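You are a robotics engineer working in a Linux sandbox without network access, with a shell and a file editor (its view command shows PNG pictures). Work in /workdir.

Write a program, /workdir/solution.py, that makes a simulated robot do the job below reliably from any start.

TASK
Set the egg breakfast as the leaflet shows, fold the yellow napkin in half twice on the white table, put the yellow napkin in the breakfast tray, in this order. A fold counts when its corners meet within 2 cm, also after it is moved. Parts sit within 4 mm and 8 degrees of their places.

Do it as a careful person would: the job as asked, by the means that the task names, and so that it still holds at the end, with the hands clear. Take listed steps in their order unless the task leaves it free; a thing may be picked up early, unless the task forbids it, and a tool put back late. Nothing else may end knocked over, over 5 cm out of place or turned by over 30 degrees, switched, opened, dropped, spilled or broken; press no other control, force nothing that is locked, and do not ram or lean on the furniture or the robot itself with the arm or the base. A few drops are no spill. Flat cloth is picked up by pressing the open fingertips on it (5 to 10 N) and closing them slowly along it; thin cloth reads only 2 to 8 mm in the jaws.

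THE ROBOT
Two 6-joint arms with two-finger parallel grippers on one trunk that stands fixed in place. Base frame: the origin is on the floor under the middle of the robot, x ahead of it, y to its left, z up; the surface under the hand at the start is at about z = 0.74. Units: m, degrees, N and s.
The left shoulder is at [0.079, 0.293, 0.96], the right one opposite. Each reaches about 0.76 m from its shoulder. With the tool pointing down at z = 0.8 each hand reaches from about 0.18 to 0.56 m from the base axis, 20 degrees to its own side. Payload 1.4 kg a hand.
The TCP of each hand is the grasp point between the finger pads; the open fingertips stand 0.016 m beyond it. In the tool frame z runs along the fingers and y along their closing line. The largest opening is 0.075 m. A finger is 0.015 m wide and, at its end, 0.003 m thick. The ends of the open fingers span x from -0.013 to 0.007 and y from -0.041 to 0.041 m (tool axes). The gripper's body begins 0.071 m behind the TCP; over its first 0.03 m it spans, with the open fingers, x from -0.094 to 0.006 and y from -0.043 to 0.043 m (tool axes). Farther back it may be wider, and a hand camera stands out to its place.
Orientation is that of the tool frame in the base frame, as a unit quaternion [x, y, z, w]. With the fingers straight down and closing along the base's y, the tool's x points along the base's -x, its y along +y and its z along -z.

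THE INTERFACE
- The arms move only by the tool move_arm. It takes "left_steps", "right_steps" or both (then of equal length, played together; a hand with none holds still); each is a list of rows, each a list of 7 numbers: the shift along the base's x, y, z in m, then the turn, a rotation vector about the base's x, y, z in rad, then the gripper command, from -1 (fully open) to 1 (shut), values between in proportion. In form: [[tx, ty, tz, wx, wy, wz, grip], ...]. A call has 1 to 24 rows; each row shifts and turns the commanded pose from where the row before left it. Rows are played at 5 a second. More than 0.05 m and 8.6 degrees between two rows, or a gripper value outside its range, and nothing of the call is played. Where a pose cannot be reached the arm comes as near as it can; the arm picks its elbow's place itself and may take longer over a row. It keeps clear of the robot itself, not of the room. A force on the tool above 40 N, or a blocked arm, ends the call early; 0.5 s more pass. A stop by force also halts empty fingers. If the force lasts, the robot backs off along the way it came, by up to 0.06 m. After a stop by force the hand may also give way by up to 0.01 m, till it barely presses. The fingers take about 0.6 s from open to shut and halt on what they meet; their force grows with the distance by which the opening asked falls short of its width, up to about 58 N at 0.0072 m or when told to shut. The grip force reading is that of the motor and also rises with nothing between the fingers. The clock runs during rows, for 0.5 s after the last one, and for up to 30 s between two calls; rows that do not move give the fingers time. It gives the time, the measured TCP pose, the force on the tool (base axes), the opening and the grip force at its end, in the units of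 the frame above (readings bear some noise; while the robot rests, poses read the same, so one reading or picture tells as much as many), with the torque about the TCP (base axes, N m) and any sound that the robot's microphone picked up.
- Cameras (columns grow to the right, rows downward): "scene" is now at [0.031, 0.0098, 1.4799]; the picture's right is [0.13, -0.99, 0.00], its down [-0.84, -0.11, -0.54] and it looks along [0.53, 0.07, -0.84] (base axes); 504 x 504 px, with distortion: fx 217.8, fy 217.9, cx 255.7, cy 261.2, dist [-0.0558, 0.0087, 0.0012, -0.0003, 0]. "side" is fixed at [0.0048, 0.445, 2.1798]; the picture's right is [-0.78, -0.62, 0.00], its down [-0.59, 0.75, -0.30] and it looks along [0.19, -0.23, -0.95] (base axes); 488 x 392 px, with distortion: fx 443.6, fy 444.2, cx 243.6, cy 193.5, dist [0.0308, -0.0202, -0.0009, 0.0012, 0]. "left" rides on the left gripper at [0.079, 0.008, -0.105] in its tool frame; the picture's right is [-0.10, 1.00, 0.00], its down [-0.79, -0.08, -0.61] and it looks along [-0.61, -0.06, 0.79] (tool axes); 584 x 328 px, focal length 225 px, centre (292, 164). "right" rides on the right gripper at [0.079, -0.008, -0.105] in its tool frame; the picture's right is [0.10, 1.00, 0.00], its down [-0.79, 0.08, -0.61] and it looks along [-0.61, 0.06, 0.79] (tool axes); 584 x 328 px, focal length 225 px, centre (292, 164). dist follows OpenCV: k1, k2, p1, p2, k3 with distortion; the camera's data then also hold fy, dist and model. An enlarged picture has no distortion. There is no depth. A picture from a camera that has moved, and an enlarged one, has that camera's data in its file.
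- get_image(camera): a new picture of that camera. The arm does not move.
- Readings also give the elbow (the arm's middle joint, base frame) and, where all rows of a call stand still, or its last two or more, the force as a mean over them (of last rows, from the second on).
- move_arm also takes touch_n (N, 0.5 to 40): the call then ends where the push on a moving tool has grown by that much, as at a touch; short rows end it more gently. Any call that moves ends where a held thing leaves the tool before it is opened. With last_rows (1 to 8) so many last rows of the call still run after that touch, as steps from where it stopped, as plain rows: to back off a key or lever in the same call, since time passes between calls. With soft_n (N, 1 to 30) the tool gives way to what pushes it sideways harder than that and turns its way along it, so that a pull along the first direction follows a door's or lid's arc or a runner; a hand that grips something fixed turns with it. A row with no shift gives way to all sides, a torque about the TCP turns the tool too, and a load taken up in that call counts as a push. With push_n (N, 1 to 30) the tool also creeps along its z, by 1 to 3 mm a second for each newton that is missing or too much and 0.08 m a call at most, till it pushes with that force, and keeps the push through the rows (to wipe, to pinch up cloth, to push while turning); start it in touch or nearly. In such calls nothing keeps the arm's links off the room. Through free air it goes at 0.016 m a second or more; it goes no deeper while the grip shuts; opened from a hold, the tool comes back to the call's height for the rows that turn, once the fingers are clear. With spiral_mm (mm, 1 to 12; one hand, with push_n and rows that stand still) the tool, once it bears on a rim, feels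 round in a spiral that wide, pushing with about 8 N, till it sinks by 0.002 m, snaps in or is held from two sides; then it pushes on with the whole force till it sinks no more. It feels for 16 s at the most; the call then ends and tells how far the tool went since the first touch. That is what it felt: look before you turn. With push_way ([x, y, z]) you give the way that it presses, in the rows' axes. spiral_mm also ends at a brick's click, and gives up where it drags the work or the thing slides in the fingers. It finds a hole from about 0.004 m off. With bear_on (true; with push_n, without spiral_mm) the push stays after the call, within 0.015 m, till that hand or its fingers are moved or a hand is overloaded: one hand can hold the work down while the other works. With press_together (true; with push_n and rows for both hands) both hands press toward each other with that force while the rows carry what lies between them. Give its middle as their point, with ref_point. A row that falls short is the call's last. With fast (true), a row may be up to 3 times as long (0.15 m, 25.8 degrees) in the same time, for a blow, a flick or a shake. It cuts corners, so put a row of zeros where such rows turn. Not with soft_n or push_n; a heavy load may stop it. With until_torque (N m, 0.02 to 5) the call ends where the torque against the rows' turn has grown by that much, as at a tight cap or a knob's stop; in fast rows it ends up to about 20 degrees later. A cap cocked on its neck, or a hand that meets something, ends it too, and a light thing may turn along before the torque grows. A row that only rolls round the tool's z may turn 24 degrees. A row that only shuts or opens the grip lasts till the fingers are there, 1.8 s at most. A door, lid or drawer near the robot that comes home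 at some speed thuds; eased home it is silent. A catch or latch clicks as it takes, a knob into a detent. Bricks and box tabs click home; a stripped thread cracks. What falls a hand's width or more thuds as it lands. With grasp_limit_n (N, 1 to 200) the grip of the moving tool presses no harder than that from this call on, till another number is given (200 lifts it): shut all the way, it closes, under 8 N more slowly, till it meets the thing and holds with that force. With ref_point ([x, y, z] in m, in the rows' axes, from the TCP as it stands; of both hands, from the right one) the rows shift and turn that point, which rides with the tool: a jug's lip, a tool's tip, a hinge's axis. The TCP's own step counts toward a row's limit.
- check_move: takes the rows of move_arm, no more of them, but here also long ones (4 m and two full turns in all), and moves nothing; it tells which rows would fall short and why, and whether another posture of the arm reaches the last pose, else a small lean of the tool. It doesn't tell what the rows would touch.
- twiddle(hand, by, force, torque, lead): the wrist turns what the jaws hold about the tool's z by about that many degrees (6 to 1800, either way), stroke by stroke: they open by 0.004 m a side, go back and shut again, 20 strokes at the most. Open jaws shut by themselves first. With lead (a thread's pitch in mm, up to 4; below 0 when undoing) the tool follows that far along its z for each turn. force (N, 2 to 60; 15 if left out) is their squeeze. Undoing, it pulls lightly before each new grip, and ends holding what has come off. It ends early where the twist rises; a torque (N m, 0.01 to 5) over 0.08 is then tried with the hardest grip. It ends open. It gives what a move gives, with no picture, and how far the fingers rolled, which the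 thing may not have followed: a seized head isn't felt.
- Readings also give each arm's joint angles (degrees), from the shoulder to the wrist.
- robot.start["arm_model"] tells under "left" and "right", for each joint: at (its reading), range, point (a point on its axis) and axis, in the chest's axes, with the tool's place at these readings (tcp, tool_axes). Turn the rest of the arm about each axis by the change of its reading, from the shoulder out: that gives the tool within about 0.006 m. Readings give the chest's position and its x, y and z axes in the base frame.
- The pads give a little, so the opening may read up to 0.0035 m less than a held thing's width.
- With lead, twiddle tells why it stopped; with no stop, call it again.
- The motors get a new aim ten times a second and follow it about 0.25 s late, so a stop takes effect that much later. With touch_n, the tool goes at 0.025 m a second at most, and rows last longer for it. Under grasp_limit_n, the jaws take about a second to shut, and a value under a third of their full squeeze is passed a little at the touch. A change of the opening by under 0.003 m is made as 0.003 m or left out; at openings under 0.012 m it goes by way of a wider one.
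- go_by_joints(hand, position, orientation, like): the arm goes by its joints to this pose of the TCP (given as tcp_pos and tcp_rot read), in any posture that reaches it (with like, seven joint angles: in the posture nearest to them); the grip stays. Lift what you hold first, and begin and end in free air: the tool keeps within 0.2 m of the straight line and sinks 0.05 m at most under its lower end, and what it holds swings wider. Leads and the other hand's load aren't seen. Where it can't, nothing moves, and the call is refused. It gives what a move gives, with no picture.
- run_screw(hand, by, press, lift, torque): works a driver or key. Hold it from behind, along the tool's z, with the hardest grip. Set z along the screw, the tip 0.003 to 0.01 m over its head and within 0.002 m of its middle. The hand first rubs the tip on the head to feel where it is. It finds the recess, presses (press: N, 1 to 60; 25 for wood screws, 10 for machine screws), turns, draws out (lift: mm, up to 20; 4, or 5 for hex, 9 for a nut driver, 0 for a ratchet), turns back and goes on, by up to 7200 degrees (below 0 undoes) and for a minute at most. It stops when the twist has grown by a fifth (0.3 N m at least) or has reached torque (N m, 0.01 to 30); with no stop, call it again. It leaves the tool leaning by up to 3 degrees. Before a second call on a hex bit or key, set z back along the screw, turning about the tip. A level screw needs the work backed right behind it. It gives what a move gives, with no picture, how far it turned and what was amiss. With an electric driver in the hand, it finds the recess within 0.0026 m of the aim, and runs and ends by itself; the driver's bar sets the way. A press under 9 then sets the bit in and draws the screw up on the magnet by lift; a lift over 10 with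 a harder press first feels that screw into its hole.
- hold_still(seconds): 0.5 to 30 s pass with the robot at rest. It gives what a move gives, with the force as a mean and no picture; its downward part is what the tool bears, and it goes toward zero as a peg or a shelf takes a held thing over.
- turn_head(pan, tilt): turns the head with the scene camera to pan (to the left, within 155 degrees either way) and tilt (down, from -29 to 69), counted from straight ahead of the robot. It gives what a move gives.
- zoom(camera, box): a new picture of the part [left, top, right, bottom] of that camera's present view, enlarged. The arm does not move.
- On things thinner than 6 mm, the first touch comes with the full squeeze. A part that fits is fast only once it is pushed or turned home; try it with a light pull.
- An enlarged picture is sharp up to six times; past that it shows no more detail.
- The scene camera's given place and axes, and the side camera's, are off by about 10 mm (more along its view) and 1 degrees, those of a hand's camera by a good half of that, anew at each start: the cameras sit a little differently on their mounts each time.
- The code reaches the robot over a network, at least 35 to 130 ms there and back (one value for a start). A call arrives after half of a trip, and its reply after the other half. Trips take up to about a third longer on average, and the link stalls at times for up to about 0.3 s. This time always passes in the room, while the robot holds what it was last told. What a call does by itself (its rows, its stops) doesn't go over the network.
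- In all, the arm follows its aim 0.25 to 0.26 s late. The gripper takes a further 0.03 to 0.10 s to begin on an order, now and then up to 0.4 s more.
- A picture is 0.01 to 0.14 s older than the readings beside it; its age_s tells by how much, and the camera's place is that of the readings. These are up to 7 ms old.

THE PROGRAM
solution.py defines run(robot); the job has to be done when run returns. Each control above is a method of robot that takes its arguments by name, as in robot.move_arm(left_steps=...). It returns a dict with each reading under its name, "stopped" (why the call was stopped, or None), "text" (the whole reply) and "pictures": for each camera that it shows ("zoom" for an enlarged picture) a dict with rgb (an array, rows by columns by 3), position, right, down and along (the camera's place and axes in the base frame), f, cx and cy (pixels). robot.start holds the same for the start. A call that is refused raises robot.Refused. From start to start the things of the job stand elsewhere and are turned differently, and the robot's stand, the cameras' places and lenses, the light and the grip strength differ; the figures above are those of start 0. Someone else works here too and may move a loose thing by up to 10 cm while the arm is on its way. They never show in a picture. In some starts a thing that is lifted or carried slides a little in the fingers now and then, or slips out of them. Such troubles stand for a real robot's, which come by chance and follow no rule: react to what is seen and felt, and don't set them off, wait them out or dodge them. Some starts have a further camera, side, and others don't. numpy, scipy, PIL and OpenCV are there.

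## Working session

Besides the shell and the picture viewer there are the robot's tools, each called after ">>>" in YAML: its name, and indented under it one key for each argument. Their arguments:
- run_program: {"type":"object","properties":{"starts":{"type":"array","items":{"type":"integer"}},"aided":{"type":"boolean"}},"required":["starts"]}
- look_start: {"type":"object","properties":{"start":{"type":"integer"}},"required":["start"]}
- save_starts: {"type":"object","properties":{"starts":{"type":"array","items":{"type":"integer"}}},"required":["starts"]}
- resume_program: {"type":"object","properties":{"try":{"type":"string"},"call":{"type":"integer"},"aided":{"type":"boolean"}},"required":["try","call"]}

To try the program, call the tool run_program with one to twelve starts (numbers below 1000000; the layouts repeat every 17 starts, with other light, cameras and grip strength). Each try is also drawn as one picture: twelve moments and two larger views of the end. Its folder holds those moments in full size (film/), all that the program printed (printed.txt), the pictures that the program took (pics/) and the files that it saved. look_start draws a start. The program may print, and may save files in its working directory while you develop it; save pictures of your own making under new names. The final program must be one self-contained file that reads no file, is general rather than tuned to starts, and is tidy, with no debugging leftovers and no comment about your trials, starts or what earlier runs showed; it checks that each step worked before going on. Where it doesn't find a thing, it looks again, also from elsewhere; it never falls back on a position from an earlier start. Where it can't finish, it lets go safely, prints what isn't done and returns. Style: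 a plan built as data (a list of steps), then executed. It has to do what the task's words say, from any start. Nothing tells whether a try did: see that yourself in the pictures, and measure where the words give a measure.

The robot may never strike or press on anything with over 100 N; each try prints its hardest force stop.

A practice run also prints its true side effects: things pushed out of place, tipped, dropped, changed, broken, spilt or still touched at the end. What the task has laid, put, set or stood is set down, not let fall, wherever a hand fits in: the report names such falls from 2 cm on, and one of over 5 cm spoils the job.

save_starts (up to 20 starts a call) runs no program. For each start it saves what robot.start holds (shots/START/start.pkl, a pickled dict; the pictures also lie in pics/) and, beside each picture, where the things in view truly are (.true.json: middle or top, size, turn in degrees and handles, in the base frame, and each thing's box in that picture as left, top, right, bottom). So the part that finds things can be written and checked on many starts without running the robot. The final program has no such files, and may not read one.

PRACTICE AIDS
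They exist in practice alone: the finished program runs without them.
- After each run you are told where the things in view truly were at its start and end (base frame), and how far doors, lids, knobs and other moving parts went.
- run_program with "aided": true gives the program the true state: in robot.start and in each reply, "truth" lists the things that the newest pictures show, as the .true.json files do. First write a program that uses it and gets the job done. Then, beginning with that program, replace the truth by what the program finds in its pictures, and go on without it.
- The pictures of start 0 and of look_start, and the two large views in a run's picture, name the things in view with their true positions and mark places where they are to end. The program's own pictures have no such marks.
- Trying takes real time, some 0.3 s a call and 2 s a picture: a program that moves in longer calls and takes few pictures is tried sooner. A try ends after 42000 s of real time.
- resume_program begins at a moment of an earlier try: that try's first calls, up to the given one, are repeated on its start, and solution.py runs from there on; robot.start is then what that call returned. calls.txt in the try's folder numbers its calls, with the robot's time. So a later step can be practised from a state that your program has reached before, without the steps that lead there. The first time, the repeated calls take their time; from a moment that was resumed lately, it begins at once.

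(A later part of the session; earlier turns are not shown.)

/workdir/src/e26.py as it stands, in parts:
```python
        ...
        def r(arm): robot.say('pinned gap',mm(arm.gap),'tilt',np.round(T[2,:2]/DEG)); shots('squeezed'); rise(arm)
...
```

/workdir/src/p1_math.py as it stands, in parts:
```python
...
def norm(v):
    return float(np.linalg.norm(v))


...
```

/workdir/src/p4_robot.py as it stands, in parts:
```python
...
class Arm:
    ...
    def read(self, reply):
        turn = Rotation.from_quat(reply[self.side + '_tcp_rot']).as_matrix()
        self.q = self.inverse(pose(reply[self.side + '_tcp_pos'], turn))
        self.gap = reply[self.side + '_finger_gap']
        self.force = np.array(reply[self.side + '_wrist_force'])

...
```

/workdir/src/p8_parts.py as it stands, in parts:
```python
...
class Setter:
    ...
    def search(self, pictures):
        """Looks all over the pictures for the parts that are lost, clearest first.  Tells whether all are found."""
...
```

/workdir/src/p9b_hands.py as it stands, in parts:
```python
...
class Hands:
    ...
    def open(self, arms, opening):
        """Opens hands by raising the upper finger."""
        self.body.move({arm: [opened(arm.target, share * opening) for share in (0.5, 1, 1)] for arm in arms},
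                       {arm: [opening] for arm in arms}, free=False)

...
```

View /workdir/tmp/m.png

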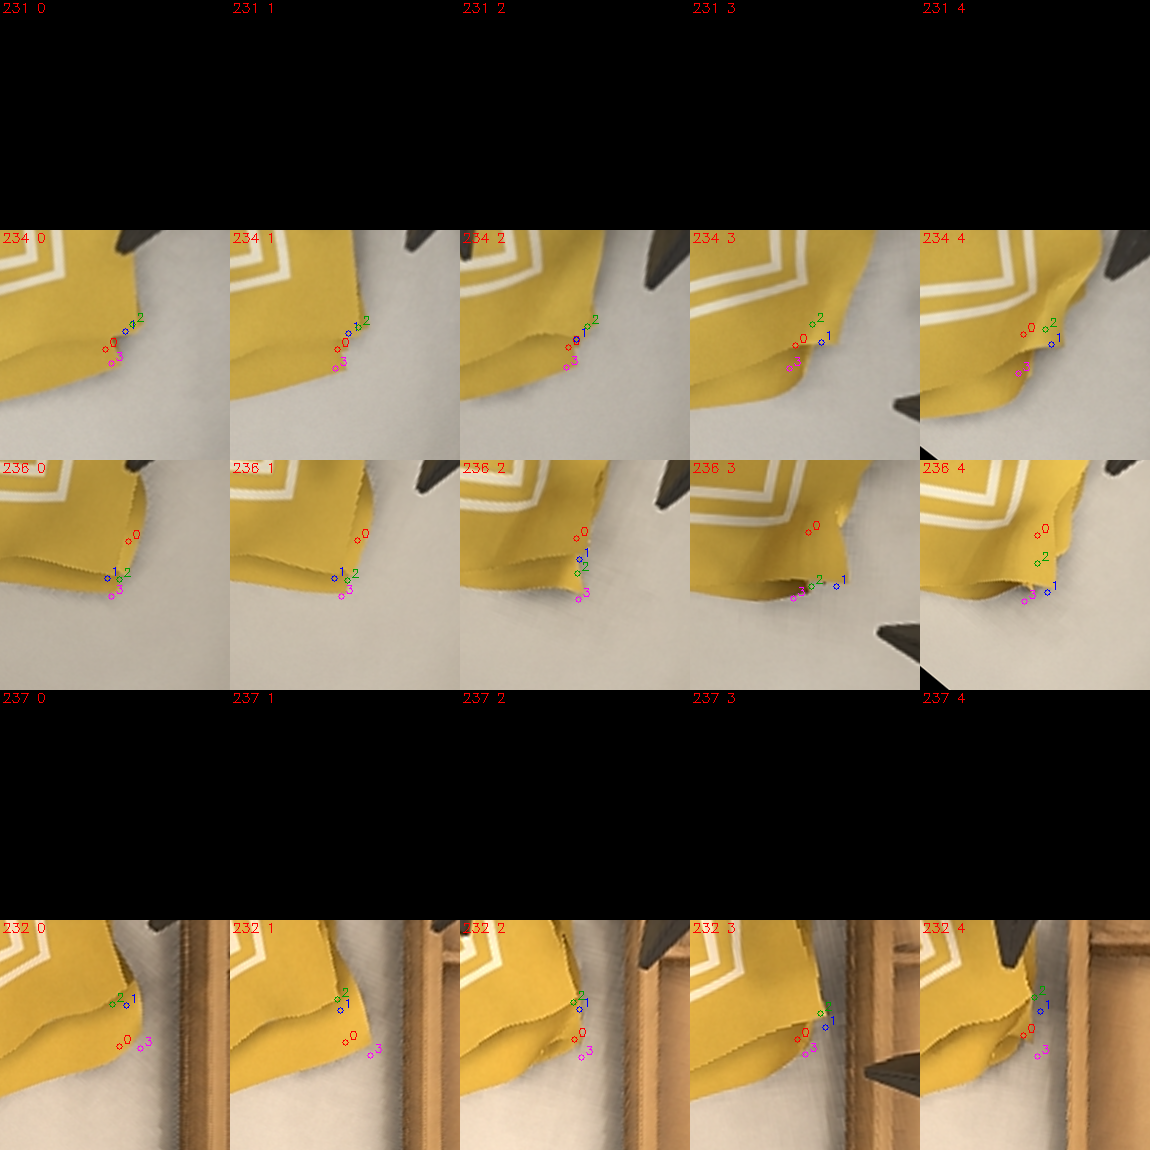

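```bash
cd /workdir; cat tmp/k3.py; python3 tmp/k3.py 034 | cut -c1-230; cat tmp/k2.py;  python3 tmp/k2.py 034 | cut -c1-260
```

```text
import sys,re,json,glob,numpy as np
f=lambda v:','.join(map(str,v))
for d in sorted(glob.glob(f'runs/{sys.argv[1]}_start*')):
    L=open(d+'/log.txt').read().split('\n'); s=d.split('start')[1]
    if sys.argv[2:] and s not in sys.argv[2:]: continue
    rows=[]
    for l in L:
        m=re.search(r'\] +(hang 0|fold \d|release \d|FOLD 1) (\[\[.*?\]\])',l)
        if m: rows.append((m.group(1),np.array(json.loads(m.group(2))),{a:np.array(json.loads(r.group(1))) for a in 'LR' for r in [re.search(a+r'(\[.*?\])g',l)] if r}))
    if len(rows)<6: continue
    n=[r[0] for r in rows].index('release 0'); land=rows[n-1]
    for a,lo,up in (('R',0,3),('L',1,2)):
        Ks=[r[1] for r in rows[1:]]
        print(s if a=='R' else '   ',a,'low',f(Ks[0][lo][:2]),'mv',' '.join(f((B[lo]-A[lo])[:2]) for A,B in zip(Ks,Ks[1:])),'| top-low x',' '.join(str(K[up][0]-K[lo][0]) for K in Ks[2:-1]),'=>',f(Ks[-1][up]-Ks[-1][lo]),'| top-hand',f(land[1][up]-land[2][a]),'hz',land[2][a][2])
221 R low 439,131 mv 9,-7 -10,-6 0,0 2,-1 -1,2 0,0 0,0 | top-low x 29 5 4 -12 -12 => -12,14,10 | top-hand -21,-17,16 hz 22
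    L low 399,482 mv 13,-8 12,-4 1,0 0,0 1,2 -1,-1 0,0 | top-low x 24 23 18 17 -2 => -2,2,2 | top-hand -19,21,9 hz 18
223 R low 384,-10 mv -8,-2 -1,0 0,0 0,-1 0,1 0,0 0,0 | top-low x 19 13 14 9 9 => 9,5,1 | top-hand -14,-33,0 hz 21
    L low 382,347 mv 10,-4 4,-1 0,0 1,1 0,1 1,0 0,0 | top-low x 29 20 14 14 7 => 7,-3,1 | top-hand -15,20,7 hz 14
225 R low 409,88 mv -3,-1 2,1 1,-1 0,0 -1,3 0,0 0,0 | top-low x 18 9 16 -7 -6 => -6,4,7 | top-hand -7,-34,10 hz 24
    L low 384,446 mv 8,-3 -3,1 0,0 3,0 1,2 0,0 0,0 | top-low x 38 17 11 11 -2 => -2,-2,0 | top-hand -15,18,8 hz 14
226 R low 393,32 mv -3,-5 0,-1 0,0 0,0 -2,2 0,0 0,0 | top-low x 34 24 23 2 3 => 3,6,6 | top-hand -2,-37,6 hz 22
    L low 384,389 mv 14,-6 0,-1 0,0 0,0 1,2 1,0 0,0 | top-low x 35 17 12 11 -3 => -3,-4,2 | top-hand -15,21,9 hz 12
227 R low 404,-11 mv -7,-10 12,-2 0,0 0,0 -1,2 0,0 0,0 | top-low x 14 14 11 -4 -5 => -5,2,0 | top-hand -12,-38,-2 hz 22
    L low 402,337 mv 14,-13 -3,2 0,1 0,0 0,0 0,2 0,0 | top-low x 35 17 13 13 3 => 3,-9,1 | top-hand -14,14,5 hz 12
230 R low 404,37 mv -4,1 -4,0 0,0 0,-1 0,1 0,0 0,0 | top-low x 30 20 17 2 2 => 2,1,2 | top-hand -8,-31,6 hz 23
    L low 391,394 mv 1,-1 3,-1 1,0 0,0 0,1 0,0 0,0 | top-low x 30 19 15 15 6 => 6,2,0 | top-hand -17,19,9 hz 12
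231 R low 387,-64 mv -6,-4 0,-2 0,0 0,0 -1,3 0,0 0,0 | top-low x 21 13 11 -2 -1 => -1,9,5 | top-hand -12,-36,2 hz 20
    L low 387,295 mv 15,-5 -1,-2 0,0 1,0 0,1 0,2 0,0 | top-low x 28 14 8 8 4 => 4,1,1 | top-hand -19,16,10 hz 12
232 R low 418,99 mv -4,-4 -4,-1 0,-1 2,0 -1,-1 0,0 0,0 | top-low x 21 18 14 10 10 => 10,-1,10 | top-hand -10,-40,8 hz 24
    L low 388,429 mv 12,3 8,-1 1,0 -1,0 0,0 1,1 0,0 | top-low x 25 18 14 14 3 => 3,4,5 | top-hand -18,17,11 hz 13
234 R low 421,37 mv -4,-7 0,0 0,0 0,0 1,0 0,0 0,0 | top-low x 28 23 20 -6 -6 => -6,6,14 | top-hand -1,-26,15 hz 23
    L low 401,392 mv 4,-9 0,-2 0,0 0,0 1,0 0,0 0,0 | top-low x 28 17 15 14 -2 => -2,-4,5 | top-hand -18,20,9 hz 14
235 R low 398,88 mv -5,-2 15,-2 2,-4 1,-1 -3,3 0,0 0,0 | top-low x 20 29 23 -8 -5 => -5,12,11 | top-hand 0,-35,5 hz 25
    L low 381,447 mv 10,-4 -14,-4 -1,-2 2,0 1,2 0,0 0,0 | top-low x 41 20 15 15 -2 => -2,-2,3 | top-hand -19,17,8 hz 14
236 R low 396,37 mv 1,-5 0,-1 0,-1 2,-2 -2,2 0,0 0,0 | top-low x 22 6 3 -13 -13 => -13,8,-3 | top-hand -21,-36,0 hz 23
    L low 397,384 mv 15,-3 4,-1 0,0 1,1 0,2 0,0 0,0 | top-low x 28 17 13 13 4 => 4,-1,1 | top-hand -16,13,8 hz 14
237 R low 388,-73 mv -6,-5 -2,-2 0,0 0,0 0,0 0,0 0,0 | top-low x 18 2 1 -15 -14 => -14,10,14 | top-hand -21,-26,-12 hz 24
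    L low 381,286 mv 17,-6 2,-2 0,0 0,0 0,1 0,0 0,0 | top-low x 31 12 7 7 -14 => -14,-2,0 | top-hand -12,22,8 hz 13
import sys,re,json,numpy as np,glob
f=lambda v:','.join(str(int(round(x))) for x in v)
for run in sys.argv[1:]:
  for d in sorted(glob.glob(f'runs/{run}_start*')):
    L=open(d+'/log.txt').read().split('\n'); s=d.split('start')[1]; seq=[]; on=False
    for l in L:
        m=re.search(r'\] +(FOLD 1|gripped|fold again \d+|FOLD 2) (\[\[.*?\]\])',l)
        if m and m.group(1)=='FOLD 1': on=True
        if m and on:
            r=re.search(r'L(\[.*?\])g',l); seq.append((m.group(1),np.array(json.loads(m.group(2))),np.array(json.loads(r.group(1))) if r else None))
            if m.group(1)=='FOLD 2': break
    if len(seq)<4: continue
    g=[i for i,x in enumerate(seq) if x[0]=='gripped'][-1]; seq=seq[g:]; K=seq[0][1]; low=lambda K:(K[0]+K[3])/2; top=lambda K:(K[1]+K[2])/2
    print(s,'len',f([np.linalg.norm((top(K)-low(K))[:2])]),'yaw',f([np.degrees(np.arctan2(*(low(K)-top(K))[[0]],(top(K)-low(K))[1]))]),'hold',f((top(K)-seq[0][2])[:2]),'| slide',' '.join(f((low(b[1])-low(a[1]))[:2]) for a,b in zip(seq,seq[1:])),'| top-L',f(top(seq[-3][1])-seq[-3][2]),'top-low',' '.join(f(top(x[1])-low(x[1])) for x in seq[-3:]))
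221 len 341 yaw 2 hold -29,14 | slide 4,-9 2,-2 0,0 2,-4 0,0 -6,2 | top-L -30,-10,8 top-low 6,6,19 9,0,16 2,-6,6
223 len 346 yaw -5 hold -20,19 | slide 8,-16 0,0 0,0 -1,-1 0,0 -7,2 | top-L -24,-4,3 top-low 8,-2,22 9,-10,-2 3,-14,0
225 len 350 yaw 1 hold -25,18 | slide 5,-8 0,-1 0,0 2,-2 0,0 -5,0 | top-L -28,-8,6 top-low 0,10,20 2,2,3 -4,0,6
226 len 348 yaw -2 hold -27,22 | slide 2,-2 0,0 0,0 0,0 0,0 -5,-1 | top-L -32,-2,9 top-low -2,8,22 -2,0,5 -3,-4,4
227 len 340 yaw -2 hold -28,16 | slide 4,-3 0,0 -2,0 -2,-2 -7,-6 0,16 | top-L -31,-2,3 top-low 2,14,16 1,9,8 -8,-10,2
230 len 353 yaw -1 hold -24,18 | slide 8,-9 1,0 2,-4 4,-10 -1,0 -7,18 | top-L -24,-12,8 top-low -4,16,22 2,8,11 0,-4,2
231 len 351 yaw -5 hold -24,18 | slide 8,-14 0,0 -1,0 0,-2 0,0 -12,-8 | top-L -27,-2,3 top-low 8,8,20 12,0,8 10,-5,4
232 len 349 yaw 1 hold -26,8 | slide 7,-30 5,-17 2,-22 0,-5 0,0 0,0 2,0 -2,-12 -8,-4 | top-L -29,-4,8 top-low 5,14,23 10,12,24 10,-2,7
234 len 345 yaw 2 hold -29,14 | slide 4,-11 0,0 0,0 0,-3 0,0 -6,16 | top-L -26,-8,5 top-low 9,0,20 10,-6,4 4,-12,0
235 len 347 yaw 2 hold -30,18 | slide 7,-8 0,0 0,0 -2,0 0,-1 -8,-2 | top-L -32,-16,10 top-low 4,0,21 4,-4,4 0,-8,-1
236 len 347 yaw -5 hold -30,16 | slide 2,-4 0,0 0,0 -2,-2 0,0 -10,2 | top-L -34,-3,2 top-low -6,6,16 -5,4,4 -7,0,4
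237 len 342 yaw -4 hold -16,19 | slide 11,-20 0,0 0,0 4,-9 -4,-5 -10,-8 | top-L -16,0,4 top-low 15,14,18 22,12,20 15,2,3
```

```bash
cd /workdir; cat > tmp/k8.py <<'EOF'
import re,glob,json,sys,numpy as np
f=lambda v:' '.join('%3d'%round(x) for x in v)
for d in sorted(glob.glob(f'runs/{sys.argv[1]}_start*')):
    s=d.split('start')[1]; prev=None; n=0
    for l in open(d+'/log.txt').read().split('\n'):
        m=re.search(r'\] +(smoothed|pinned|squeezed) (\[\[.*?\]\])',l)
        if not m: continue
        K=np.array(json.loads(m.group(2))); w=m.group(1)
        if w=='squeezed': sq=K; continue
        if w=='pinned':
            tray=n>=3; a,b=([1,0],[0,-1]) if tray else ([0,1],[1,0]); way=np.array((a if n%3<2 else b)+[0]); al=np.array((b if n%3<2 else a)+[0]); n+=1
            o=(prev@way).min()
            if np.ptp(prev@way)>=9 and np.ptp(prev@way)<60: print(s,n,'pre',f(prev@way-o),'| sq',f(sq@way-o),'| post',f(K@way-o),'| along',f(prev@al-(prev@al).min()),'| z',f(sq[:,2]))
        prev=K
EOF
python3 tmp/k8.py 034; cat tmp/cv.py | head -40
```

```text
221 1 pre   6  12   0  12 | sq  13  12   8  17 | post  11  13   7  14 | along   9  14  15   0 | z   0   1   0   0
221 3 pre  11  15  17   0 | sq   7   8  10   7 | post   4   4   7   4 | along   1   0   1   2 | z   0   4   2   1
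223 1 pre   9   7   0  17 | sq  10  11   7  17 | post   9   7   6  17 | along   0   9  18   7 | z   0  15   0   1
223 2 pre   3   1   0  11 | sq   6   7  -8   5 | post   5   0  -6   4 | along   0   4  17   5 | z   0   2   0   1
223 3 pre   0   2  15   3 | sq   0   1   6   2 | post  -2  -4   4  -1 | along  11   6   0  10 | z   0  12   5   1
223 4 pre  15   7   0  13 | sq   8   6   9   7 | post   6  -5  -9   3 | along   0   5  11   2 | z   6  25   7   7
223 5 pre  15   4   0  12 | sq   7   1  -7   4 | post   5  -4  -9   2 | along   0   8  15   4 | z   6  16   6   6
223 6 pre   0  10  15   4 | sq   0   7   7   4 | post  -1   9   9   4 | along  14   5   0  11 | z   6   9   6   7
225 2 pre   9   1   9   0 | sq   6   6   8   6 | post   2  -3   3   2 | along   1   0   1   0 | z   0   1   4   0
225 4 pre   0   1   9   3 | sq   5   4   7   3 | post   1  -7   2   0 | along  10   0   4   2 | z   8  12  13   8
225 5 pre   8   0   9   7 | sq   4   6   7   5 | post  -1 -10   0  -1 | along  10   0   2   6 | z   8   6  10   7
225 6 pre  10   0   2   7 | sq   8   9   5  10 | post   7  -3   0   8 | along   9   0  10   9 | z   6  21  16   6
226 3 pre   6   0   6  10 | sq   5   8   7   7 | post   3  -1   3   4 | along   8   1   0   3 | z   2  12   0   1
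226 4 pre  13   5   0   2 | sq  13  11  11  11 | post  10   0  -1   5 | along   0   0   4   4 | z   6  23   6   6
226 5 pre  11   1   0   6 | sq  15  12  12  11 | post   8  -2   2   6 | along   0   1   5   7 | z   8  15   9   6
226 6 pre   0   1   5   9 | sq   4   7   6  10 | post   5   3   7  11 | along  10   0   4   8 | z  11  18  10   7
227 1 pre   0   6  13   1 | sq   6   2   8   5 | post   8   3  11   7 | along   3   0   5   0 | z   0   5   1   1
227 4 pre  10   0   3   8 | sq  14  15  18  15 | post   9   6   7  11 | along  10   0   7  11 | z   6  10   9   7
227 6 pre  10   0   8  11 | sq   8   4   4   8 | post   8   4   3   8 | along   2   1   1   0 | z   6   7  11   7
230 1 pre   3  13   7   0 | sq  10   7   7   8 | post   8   9   6   7 | along   0   7   9   9 | z   0   4   4   0
230 3 pre   0   3  10   6 | sq   1   2   7   1 | post  -3  -6   2  -2 | along   7   0   3   3 | z   0  12   2   2
230 4 pre  10   0   5   4 | sq   8   6   7   7 | post   5  -5   0   4 | along   0   3  10   2 | z   6  17  16   7
230 5 pre  10   0   5   9 | sq   7   4   0   6 | post   4  -6  -4   3 | along   0   4  12   7 | z   6  14  17   7
230 6 pre   0   5  13   7 | sq   2   2   7   3 | post   0   2   5   2 | along  10   0   2   9 | z   6   7  10   7
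231 3 pre   5   6  20   0 | sq  -3  -4  11  -9 | post  -6  -7   8 -12 | along   9   0   1   4 | z   0   8   1   1
231 4 pre  11   5   0   4 | sq  10   8  -2   8 | post   6  -1  -6  -4 | along   2   5  20   0 | z   6  22   9   7
231 5 pre  12   5   0   2 | sq   5  -2  -8   3 | post   3  -4  -8  -5 | along   1   6  19   0 | z   6  17   9   6
231 6 pre   0   5  19   1 | sq   4   4  16   4 | post   7   7  21   3 | along  11   4   0   3 | z   7  17  10   8
232 1 pre  10  15  16   0 | sq   8   7   8   7 | post   7   7   9   4 | along   5  11  15   0 | z   0  16  10   0
232 3 pre   6  10  15   0 | sq   6  10  15   0 | post   6  10  15   0 | along   7   0   2   2 | z   4  13  13   0
232 6 pre   4  18  16   0 | sq   4  18  16   0 | post   4  18  16   0 | along   9   0   4   9 | z   6  20  12  13
234 1 pre   8   4   0   9 | sq  14   9   6  15 | post  12   9   5  13 | along   8  13  16   0 | z   0   0   0   0
234 3 pre   9  10  17   0 | sq  12  15  15  -2 | post   9   5  11  -6 | along  10   0   4  13 | z   0   3   0   3
234 4 pre   9   0   3  12 | sq   8   8   4   7 | post   7  -3  -1   6 | along  12   7  16   0 | z   6  12  11   6
234 5 pre  10   0   2   9 | sq   5  -7  -4  15 | post   3  -9  -6  10 | along  12   9  18   0 | z   6   6   8   7
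234 6 pre  12  10  18   0 | sq   7   5  13  -2 | post   7   5  13  -2 | along  12   0   3  19 | z   6   9   7   7
235 1 pre   4   3   0   9 | sq   6   6   6   2 | post   4  -1   2   0 | along   6   8   7   0 | z   0   6   1   0
236 1 pre   0  10   4   6 | sq   7   9  10   5 | post   5   8   6   4 | along  22   5   6   0 | z   0  22   2   0
236 3 pre  26   6   5   0 | sq  15   6   8 -10 | post  14 -11   2 -12 | along   0   0   2   6 | z   0  30   3   0
236 4 pre   5  17   2   0 | sq   7  15  11  12 | post   3   9   4   3 | along  21   7  15   0 | z   6  19  13   6
236 6 pre  22   4  14   0 | sq  15   7   9   7 | post  16   1   9   4 | along   0   7   1   8 | z   8  17  18   7
237 1 pre   0  11  10   0 | sq   7   5   7   8 | post   6   4   6   0 | along  10  31  17   0 | z   0   6   1   0
237 3 pre  16  31  23   0 | sq   6  20  13   3 | post   6  21  14  -3 | along   4   0   2   7 | z   0   2   1   0
exec(open('src/off.py').read()); sys.path.insert(0,'tmp')
from stg import stages,get
import re
XY={0:(256,510),1:(256,510),8:(256,510),2:(306,360),3:(306,460),4:(206,460),11:(206,460),5:(256,410),7:(256,410),12:(256,410),6:(256,360),9:(306,410),10:(306,310),13:(206,410),15:(206,410),14:(256,460),16:(256,310)}
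class CRun:
    def __init__(s,run,start):
        s.d=f'runs/{run}_start{start}'; s.r=Replay(s.d); s.D={x['call']:x for x in pickle.load(open(s.d+'/data.pkl','rb'))}; s.S=stages(s.d); s.lines=open(s.d+'/log.txt').read().split('\n'); s.near,s.left=np.array(XY[start%17])*MM
    def cam(s,k): l=s.r.log[k]; return l[1]['camera']
    def pic(s,k):
        p=Picture(list(s.r.reply(k)['pictures'].values())[0]); p.pose=s.D[k]['camera']; return p
    def calls(s,text): return [int(l[1:].split()[0]) for l in s.lines if re.search(r'\] +'+text,l)]
    def after(s,k,cam): return next((j for j in sorted(s.D) if j>k and s.cam(j)==cam),None)
    def before(s,k,cam): return next((j for j in sorted(s.D)[::-1] if j<=k and s.cam(j)==cam),None)
    def at(s,lab,n=0): h=get(s.S,lab,n); return h and h[1]
STARTS=(34,35,36,37,38,39,40,43,44,47,48,50)
def mm(v): return np.round(np.asarray(v)*1000,1)
```

```bash
cd /workdir; cat tmp/ov.py; grep -n "fold again\|sight\|FOLD\|gripped\|jutting\|rehearsed" runs/034_start231/log.txt | cut -c1-220 | sed -n 1,60p
```

```text
# python3 tmp/ov.py RUN half scale cols start:label[+L|+R|<L]:corner ...   crop round a true corner, with true corners drawn
exec(open('tmp/cv.py').read())
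run,half,scale,cols=sys.argv[1],int(sys.argv[2]),float(sys.argv[3]),int(sys.argv[4]); ims=[]; R={}
for spec in sys.argv[5:]:
  ss,labs,i=spec.split(':')
  for s in ss.split(','):
   for lab in labs.split(','):
    r=R.setdefault(s,None) or CRun(run,int(s)); R[s]=r
    m=re.match(r'([^+<]+)(?:([+<])([LRS]))?$',lab); name,way,hand=m.groups(); hit=r.calls(re.escape(name)+r' \[\[') or r.calls(re.escape(name))
    im=np.zeros((int(2*half*scale),)*2+(3,),np.uint8)
    if hit:
        k=hit[0]
        if hand: k=(r.after if way=='+' else r.before)(k,dict(L='left',R='right',S='scene')[hand])
        if k in r.D:
            p=r.pic(k); K=r.D[k]['K']; px=p.project(K); c=px[[int(j) for j in i]].mean(0)
            M=np.array([[scale,0,(half-c[0])*scale],[0,scale,(half-c[1])*scale]]); im=cv2.warpAffine(p.rgb[...,::-1].copy(),M,im.shape[:2],flags=cv2.INTER_CUBIC)
            for j,q in enumerate(px):
                q=tuple(int(v) for v in M@np.r_[q,1]); cv2.circle(im,q,3,[(0,0,255),(255,0,0),(0,160,0),(255,0,255)][j],1); cv2.putText(im,str(j),(q[0]+4,q[1]-3),0,.4,[(0,0,255),(255,0,0),(0,160,0),(255,0,255)][j],1)
    cv2.putText(im,f'{s} {lab}',(2,12),0,.45,(0,0,255),1); ims.append(im)
while len(ims)%cols: ims.append(0*ims[0])
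cv2.imwrite('tmp/m.png',np.vstack([np.hstack(ims[i:i+cols]) for i in range(0,len(ims),cols)]))
11:[39 t=79 r=285] jutting 346 over 29 moved [0, 4] true [[679, -355, 0], [706, 3, 0], [347, 29, -6], [320, -327, 0]]
13:[45 t=91 r=348]     gripped [[677, -35, 0], [704, 322, 0], [350, 343, 19], [318, -8, 0]]  L[367, 326, 8]g1.6
26:[76 t=131 r=812] sight left  moved [-3, -1] err [0, -4]
27:[77 t=131 r=814] sight right  moved [-3, 2] err [0, 0]
29:[82 t=133 r=841] sight left  moved [0, 0] err [0, -4]
30:[83 t=133 r=843] sight right  moved [0, 0] err [0, 0]
34:[96 t=153 r=1015]     FOLD 1 [[380, -67, 0], [402, 291, 0], [406, 292, 1], [379, -58, 5]] 3-0:[-1, 9, 5] 2-1:[4, 1, 1] 
40:[115 t=191 r=1213] jutting 406 over 29 moved [1, 1] true [[379, -329, 0], [403, 28, -5], [406, 30, 2], [377, -320, 5]]
42:[121 t=202 r=1293]     gripped [[379, -11, 0], [409, 343, 22], [412, 344, 22], [377, -1, 5]] 3-0:[-2, 10, 5] 2-1:[3, 1, 0] L[434, 325, 13]g1.8
44:[123 t=202 r=1299] rehearsed [0. 0. 1.] [-0.4 -0.1 -6.6]
45:[126 t=209 r=1393]     fold again 0 [[385, -21, 0], [389, 41, 131], [391, 41, 129], [386, -18, 10]] [[4, 62, 131], [6, 62, 129], [1, 3, 10]] max 145 L[417, 43, 122]g1.8
46:[128 t=209 r=1397] sight left  moved [5, -9] err [1, -7]
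47:[130 t=212 r=1427]     fold again 1 [[385, -21, 0], [393, 2, 81], [396, 3, 80], [386, -18, 10]] [[8, 23, 81], [11, 24, 80], [1, 3, 10]] max 85 L[421, 6, 75]g1.8
48:[132 t=212 r=1432] sight left  moved [-1, 2] err [0, -6]
49:[134 t=214 r=1459]     fold again 2 [[385, -21, 0], [393, -11, 46], [395, -9, 44], [384, -18, 9]] [[8, 10, 46], [10, 12, 44], [-1, 3, 9]] max 48 L[420, -5, 41]g1.8
50:[136 t=214 r=1463] sight left  moved [0, 1] err [0, -5]
51:[138 t=216 r=1494]     fold again 3 [[385, -22, 0], [391, -12, 20], [393, -13, 20], [384, -20, 0]] [[6, 10, 20], [8, 9, 20], [-1, 2, 0]] max 23 L[419, -11, 17]g1.8
52:[142 t=221 r=1549]     fold again 4 [[384, -22, 0], [392, -19, 7], [399, -24, 10], [384, -20, 0]] [[8, 3, 7], [15, -2, 10], [0, 2, 0]] max 18 L[397, -57, 75]g11.8
54:[148 t=236 r=1596] sight right  moved [-3, 6] err [-5, 0]
57:[155 t=245 r=1667] sight right  moved [2, -1] err [-3, -1]
61:[165 t=256 r=1772] sight right  moved [-6, 0] err [-5, -1]
65:[175 t=273 r=1901] sight right  moved [-11, 0] err [-19, 4]
69:[185 t=287 r=2009] sight right  moved [2, -7] err [-4, 1]
71:[191 t=298 r=2067]     FOLD 2 [[375, -27, 0], [376, -34, 7], [390, -33, 3], [370, -30, 2]] [[1, -7, 7], [15, -6, 3], [-5, -3, 2]] max 20 
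80:[213 t=342 r=2319] jutting 413 over 35 moved [-9, -3] true [[422, 30, -15], [418, 38, 2], [412, 22, -2], [421, 34, -17]]
82:[219 t=353 r=2393]     gripped [[426, 347, 16], [420, 352, 21], [416, 336, 16], [424, 353, 19]] [[-6, 5, 5], [-10, -11, 0], [-2, 6, 3]] max 19 L[426, 323, 15]g2.2
87:[238 t=390 r=2805] sight right  moved [10, 17] err [-1, 4]
90:[245 t=400 r=2877] sight right  moved [-4, 1] err [-3, 7]
94:[255 t=412 r=2984] sight right  moved [-6, 1] err [0, 10]
98:[263 t=425 r=3097] sight right  moved [-5, -4] err [2, 9]
102:[271 t=435 r=3202] sight right  moved [-6, -9] err [-4, 1]
```

```bash
cd /workdir; python3 tmp/ov.py 034 95 1.5 4 "221,223,231,232,236,237:fold again 2+L,fold again 3+L:0123" && echo ok
```

```text
ok
```

View /workdir/tmp/m.png

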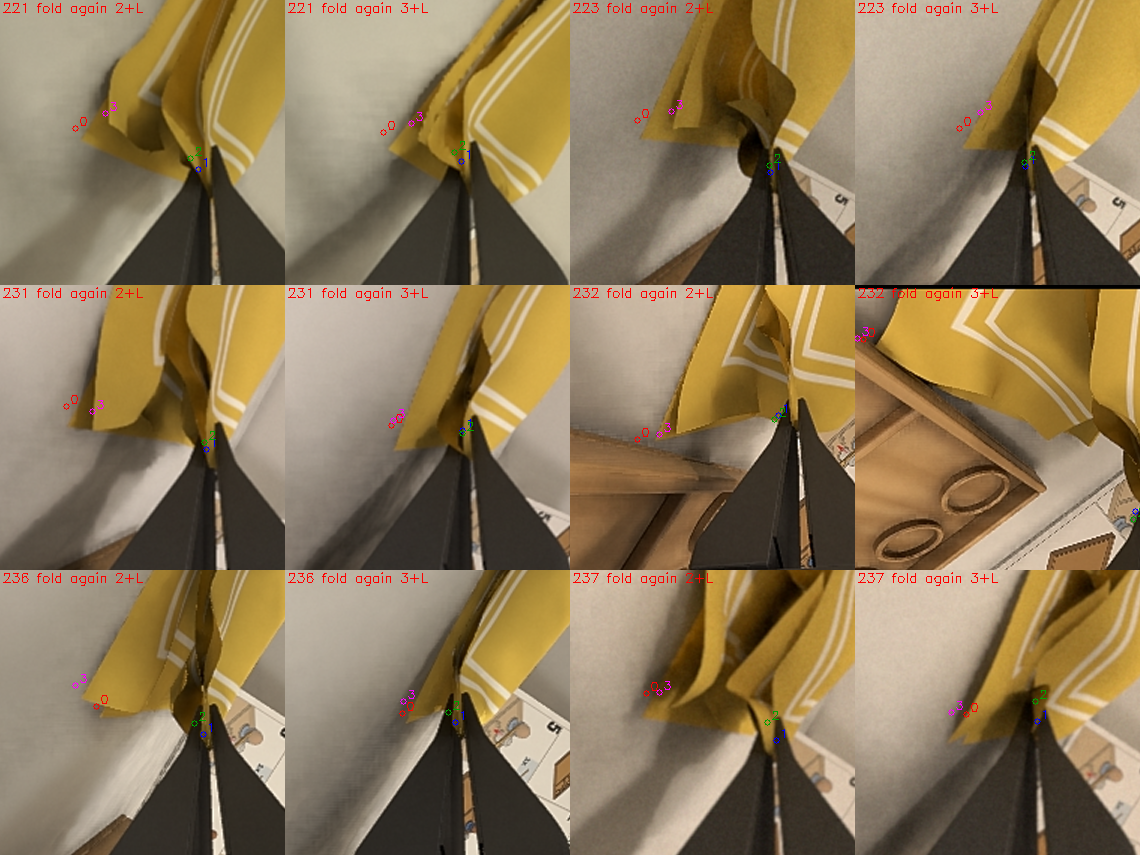

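```bash
cd /workdir; grep -o "\]     [a-zA-Z][a-zA-Z ]* [0-9]*" runs/034_start231/log.txt | tr '\n' ' ' | cut -c1-700; python3 tmp/lab.py 034 0.6 4 "fold 3,fold 4,release 1,fold again 3" 221 232 235 && echo ok
```

```text
]     present 0 ]     gripped  ]     raise hem 0 ]     both  ]     hang 0 ]     fold 0 ]     fold 1 ]     fold 2 ]     fold 3 ]     fold 4 ]     release 0 ]     release 1 ]     FOLD 1 ]     present 1 ]     gripped  ]     fold again 0 ]     fold again 1 ]     fold again 2 ]     fold again 3 ]     fold again 4 ]     untidy  ]     smoothed  ]     squeezed  ]     pinned  ]     squeezed  ]     pinned  ]     squeezed  ]     pinned  ]     patted  ]     FOLD 2 ]     wheel 0 ]     present 2 ]     gripped  ]     put in tray 0 ]     put in tray 1 ]     put in tray 2 ]     put in tray 3 ]     untidy  ]     smoothed  ]     squeezed  ]     pinned  ]     squeezed  ]     pinned  ]     squeezed  ]     pinned
ok
```

View /workdir/tmp/m.png

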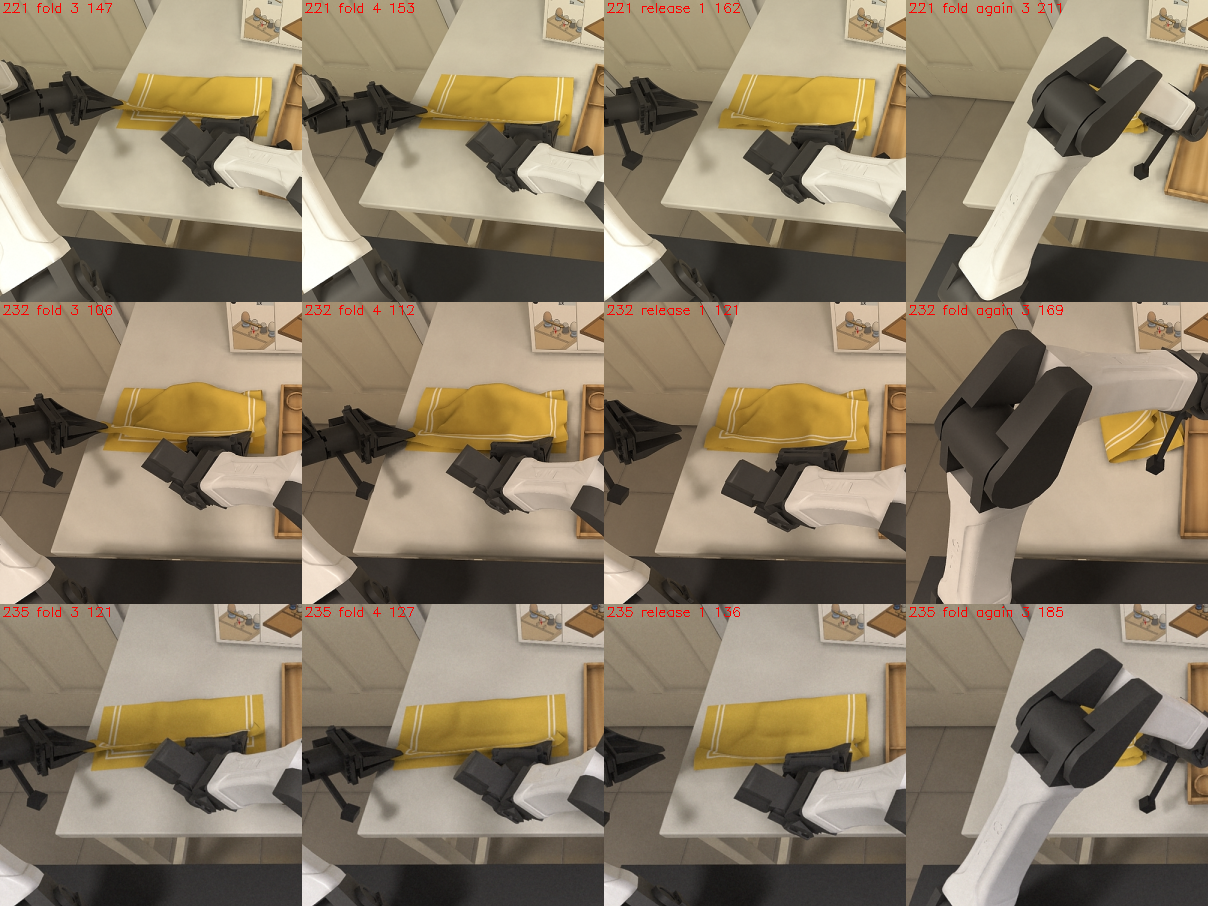

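```bash
cd /workdir; cat > tmp/k9.py <<'EOF'
import sys,re,json,glob,numpy as np
f=lambda v:','.join('%d'%round(x) for x in np.ravel(v))
for run in sys.argv[1:]:
  A=[]
  for d in sorted(glob.glob(f'runs/{run}_start*')):
    L=open(d+'/log.txt').read().split('\n'); s=d.split('start')[1]; S={}
    for l in L:
        m=re.search(r'\] +(both|hang 0|fold \d|release \d|FOLD 1) (\[\[.*?\]\])',l)
        if m: S[m.group(1)]=(np.array(json.loads(m.group(2))),{a:np.array(json.loads(r.group(1))) for a in 'LR' for r in [re.search(a+r'(\[.*?\])g',l)] if r})
    if 'FOLD 1' not in S: continue
    g=lambda p:next((re.sub(r'.*\] '+p,'',l).replace(' ','') for l in L if re.search(r'\] '+p,l)),'')
    K,H=S['hang 0']; E=S['FOLD 1'][0]; land=S[max(k for k in S if k.startswith('fold'))]
    hem=[re.sub(r'.*hem err','',l).replace(' ','') for l in L if 'hem err' in l][-1]
    sg=[re.sub(r'.*err','',l).replace(' ','') for l in L if re.search('sight (left|right)',l)][2:4]
    print(s,'hang R',f(H['R'][2]-K[0,2]),'L',f(H['L'][2]-K[1,2]),'K3-R',f(K[3]-H['R']),'K2-L',f(K[2]-H['L']),'| w',f(np.linalg.norm(land[0][1]-land[0][0])),f(np.linalg.norm(E[2]-E[3])),'| hand-low',f((land[1]['R']-land[0][0])[:2]),f((land[1]['L']-land[0][1])[:2]),'sightLR',*sg,'| e',f(E[3]-E[0]),f(E[2]-E[1]),'|',g('insets'),hem)
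EOF
python3 tmp/k9.py 034 033 | cut -c1-210
```

```text
221 hang R 307 L 326 K3-R -30,-15,6 K2-L -22,8,18 | w 353 340 | hand-low 25,28 37,-14 sightLR [-1,-4] [4,3] | e -12,14,10 -2,2,2 | [19,25]tail34skew-5 [5,-5][2,-2]
223 hang R 333 L 329 K3-R -19,-28,-6 K2-L -18,11,14 | w 357 349 | hand-low 28,34 29,-21 sightLR [-1,-5] [5,4] | e 9,5,1 7,-3,1 | [18,29]tail30skew0 [1,-6][2,-3]
225 hang R 327 L 328 K3-R -19,-31,-8 K2-L -21,5,15 | w 357 350 | hand-low 23,36 26,-19 sightLR [-3,-4] [2,3] | e -6,4,7 -2,-2,0 | [19,30]tail32skew-7 [4,-4][4,8]
226 hang R 331 L 326 K3-R -12,-36,-4 K2-L -21,11,16 | w 356 346 | hand-low 25,37 27,-23 sightLR [0,-6] [2,6] | e 3,6,6 -3,-4,2 | [19,30]tail30skew-3 [7,-6][4,-4]
227 hang R 331 L 327 K3-R -13,-40,0 K2-L -22,5,17 | w 350 339 | hand-low 23,34 27,-18 sightLR [-1,-4] [-1,2] | e -5,2,0 3,-9,1 | [16,32]tail31skew-2 [4,-4][3,-4]
230 hang R 326 L 327 K3-R -17,-27,-9 K2-L -21,8,17 | w 355 356 | hand-low 25,31 32,-17 sightLR [-1,-1] [3,5] | e 2,1,2 6,2,0 | [20,28]tail34skew-3 [2,-3][2,-1]
231 hang R 330 L 330 K3-R -21,-38,-5 K2-L -17,9,16 | w 359 351 | hand-low 23,37 27,-20 sightLR [0,-4] [0,0] | e -1,9,5 4,1,1 | [19,33]tail32skew-3 [2,-5][3,-4]
232 hang R 325 L 323 K3-R -15,-34,-9 K2-L -21,3,20 | w 338 345 | hand-low 24,35 32,-15 sightLR [-1,0] [3,6] | e 10,-1,10 3,4,5 | [22,31]tail31skew-7 [3,-1][-2,12]
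234 hang R 329 L 328 K3-R -12,-34,-1 K2-L -21,8,16 | w 351 341 | hand-low 21,32 33,-21 sightLR [1,-4] [0,3] | e -6,6,14 -2,-4,5 | [20,31]tail33skew-5 [0,-5][0,1]
235 hang R 332 L 325 K3-R -4,-30,5 K2-L -23,3,20 | w 360 344 | hand-low 23,41 34,-16 sightLR [2,-3] [3,4] | e -5,12,11 -2,-2,3 | [18,33]tail33skew-3 [-2,-5][2,0]
236 hang R 331 L 328 K3-R -23,-35,-6 K2-L -18,5,12 | w 354 346 | hand-low 24,37 29,-14 sightLR [0,-3] [1,6] | e -13,8,-3 4,-1,1 | [15,30]tail31skew-9 [5,-4][5,-2]
237 hang R 332 L 333 K3-R -23,-34,-6 K2-L -11,16,15 | w 359 348 | hand-low 22,36 19,-23 sightLR [-3,-5] [0,0] | e -14,10,14 -14,-2,0 | [22,36]tail27skew0 [6,-7][5,-4]
204 hang R 313 L 326 K3-R -30,-18,-1 K2-L -22,-3,14 | w 306 332 | hand-low 34,-10 32,-5 sightLR [0,-5] [15,-45] | e -2,-19,15 5,6,8 | [8,26]tail33skew-4 [-1,-4][-9,-49]
205 hang R 324 L 325 K3-R -24,-12,-12 K2-L -22,6,19 | w 356 346 | hand-low 25,34 35,-17 sightLR [0,-4] [6,11] | e -2,15,0 7,5,0 | [20,25]tail34skew-5 [-5,-5][-1,-8]
206 hang R 348 L 331 K3-R -14,-30,-11 K2-L -19,16,15 | w 359 348 | hand-low 30,33 28,-27 sightLR [-2,-7] [8,4] | e 28,4,20 -4,-8,7 | [21,28]tail33skew-1 [-1,-9][2,-7]
207 hang R 333 L 323 K3-R -24,-33,-5 K2-L -24,13,19 | w 346 348 | hand-low 21,41 31,-20 sightLR [0,-3] [-1,7] | e -4,3,0 4,4,7 | [21,33]tail32skew-2 [3,-4][5,-3]
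208 hang R 330 L 327 K3-R -15,-30,-6 K2-L -20,6,16 | w 358 343 | hand-low 29,32 26,-18 sightLR [-3,-2] [5,2] | e -13,10,12 -5,-6,8 | [20,27]tail32skew-8 [0,-3][2,-2]
209 hang R 335 L 330 K3-R -26,-32,-3 K2-L -20,6,13 | w 359 349 | hand-low 23,38 26,-15 sightLR [-3,-5] [1,7] | e -14,8,0 -11,-3,5 | [13,32]tail29skew-1 [3,-7][2,-2]
210 hang R 333 L 328 K3-R -10,-36,2 K2-L -20,11,17 | w 359 349 | hand-low 23,37 28,-24 sightLR [-2,-4] [3,2] | e 3,3,1 6,-5,1 | [21,35]tail32skew-3 [1,-6][2,-5]
213 hang R 328 L 326 K3-R -6,-34,5 K2-L -20,8,18 | w 357 347 | hand-low 23,37 34,-16 sightLR [2,-1] [0,5] | e 5,5,8 1,-5,1 | [19,34]tail33skew-3 [5,-1][4,0]
214 hang R 326 L 332 K3-R -19,-39,-16 K2-L -16,13,15 | w 353 347 | hand-low 22,43 33,-18 sightLR [1,-2] [-2,9] | e -17,10,0 7,1,2 | [20,35]tail31skew-4 [1,-3][1,-4]
217 hang R 332 L 329 K3-R -7,-32,2 K2-L -21,15,16 | w 355 349 | hand-low 19,36 33,-26 sightLR [2,-7] [-3,6] | e 0,6,1 -2,-1,2 | [22,34]tail33skew-9 [-2,-7][-1,-4]
218 hang R 331 L 324 K3-R -10,-30,-2 K2-L -23,7,20 | w 359 350 | hand-low 24,36 34,-19 sightLR [3,-3] [1,3] | e 1,6,1 -2,-3,6 | [20,31]tail31skew-3 [-4,-6][-1,-3]
220 hang R 328 L 331 K3-R -15,-41,-4 K2-L -19,11,16 | w 360 345 | hand-low 20,45 25,-24 sightLR [0,-5] [-5,5] | e 1,6,1 -6,-7,3 | [20,36]tail30skew-1 [3,-7][5,-3]
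```

```bash
cd /workdir; python3 tmp/ov.py 034 115 1.0 5 "236,237,230,235,223:fold 2,fold 4,release 0,FOLD 1,fold 4+R:03" && echo ok
```

```text
ok
```

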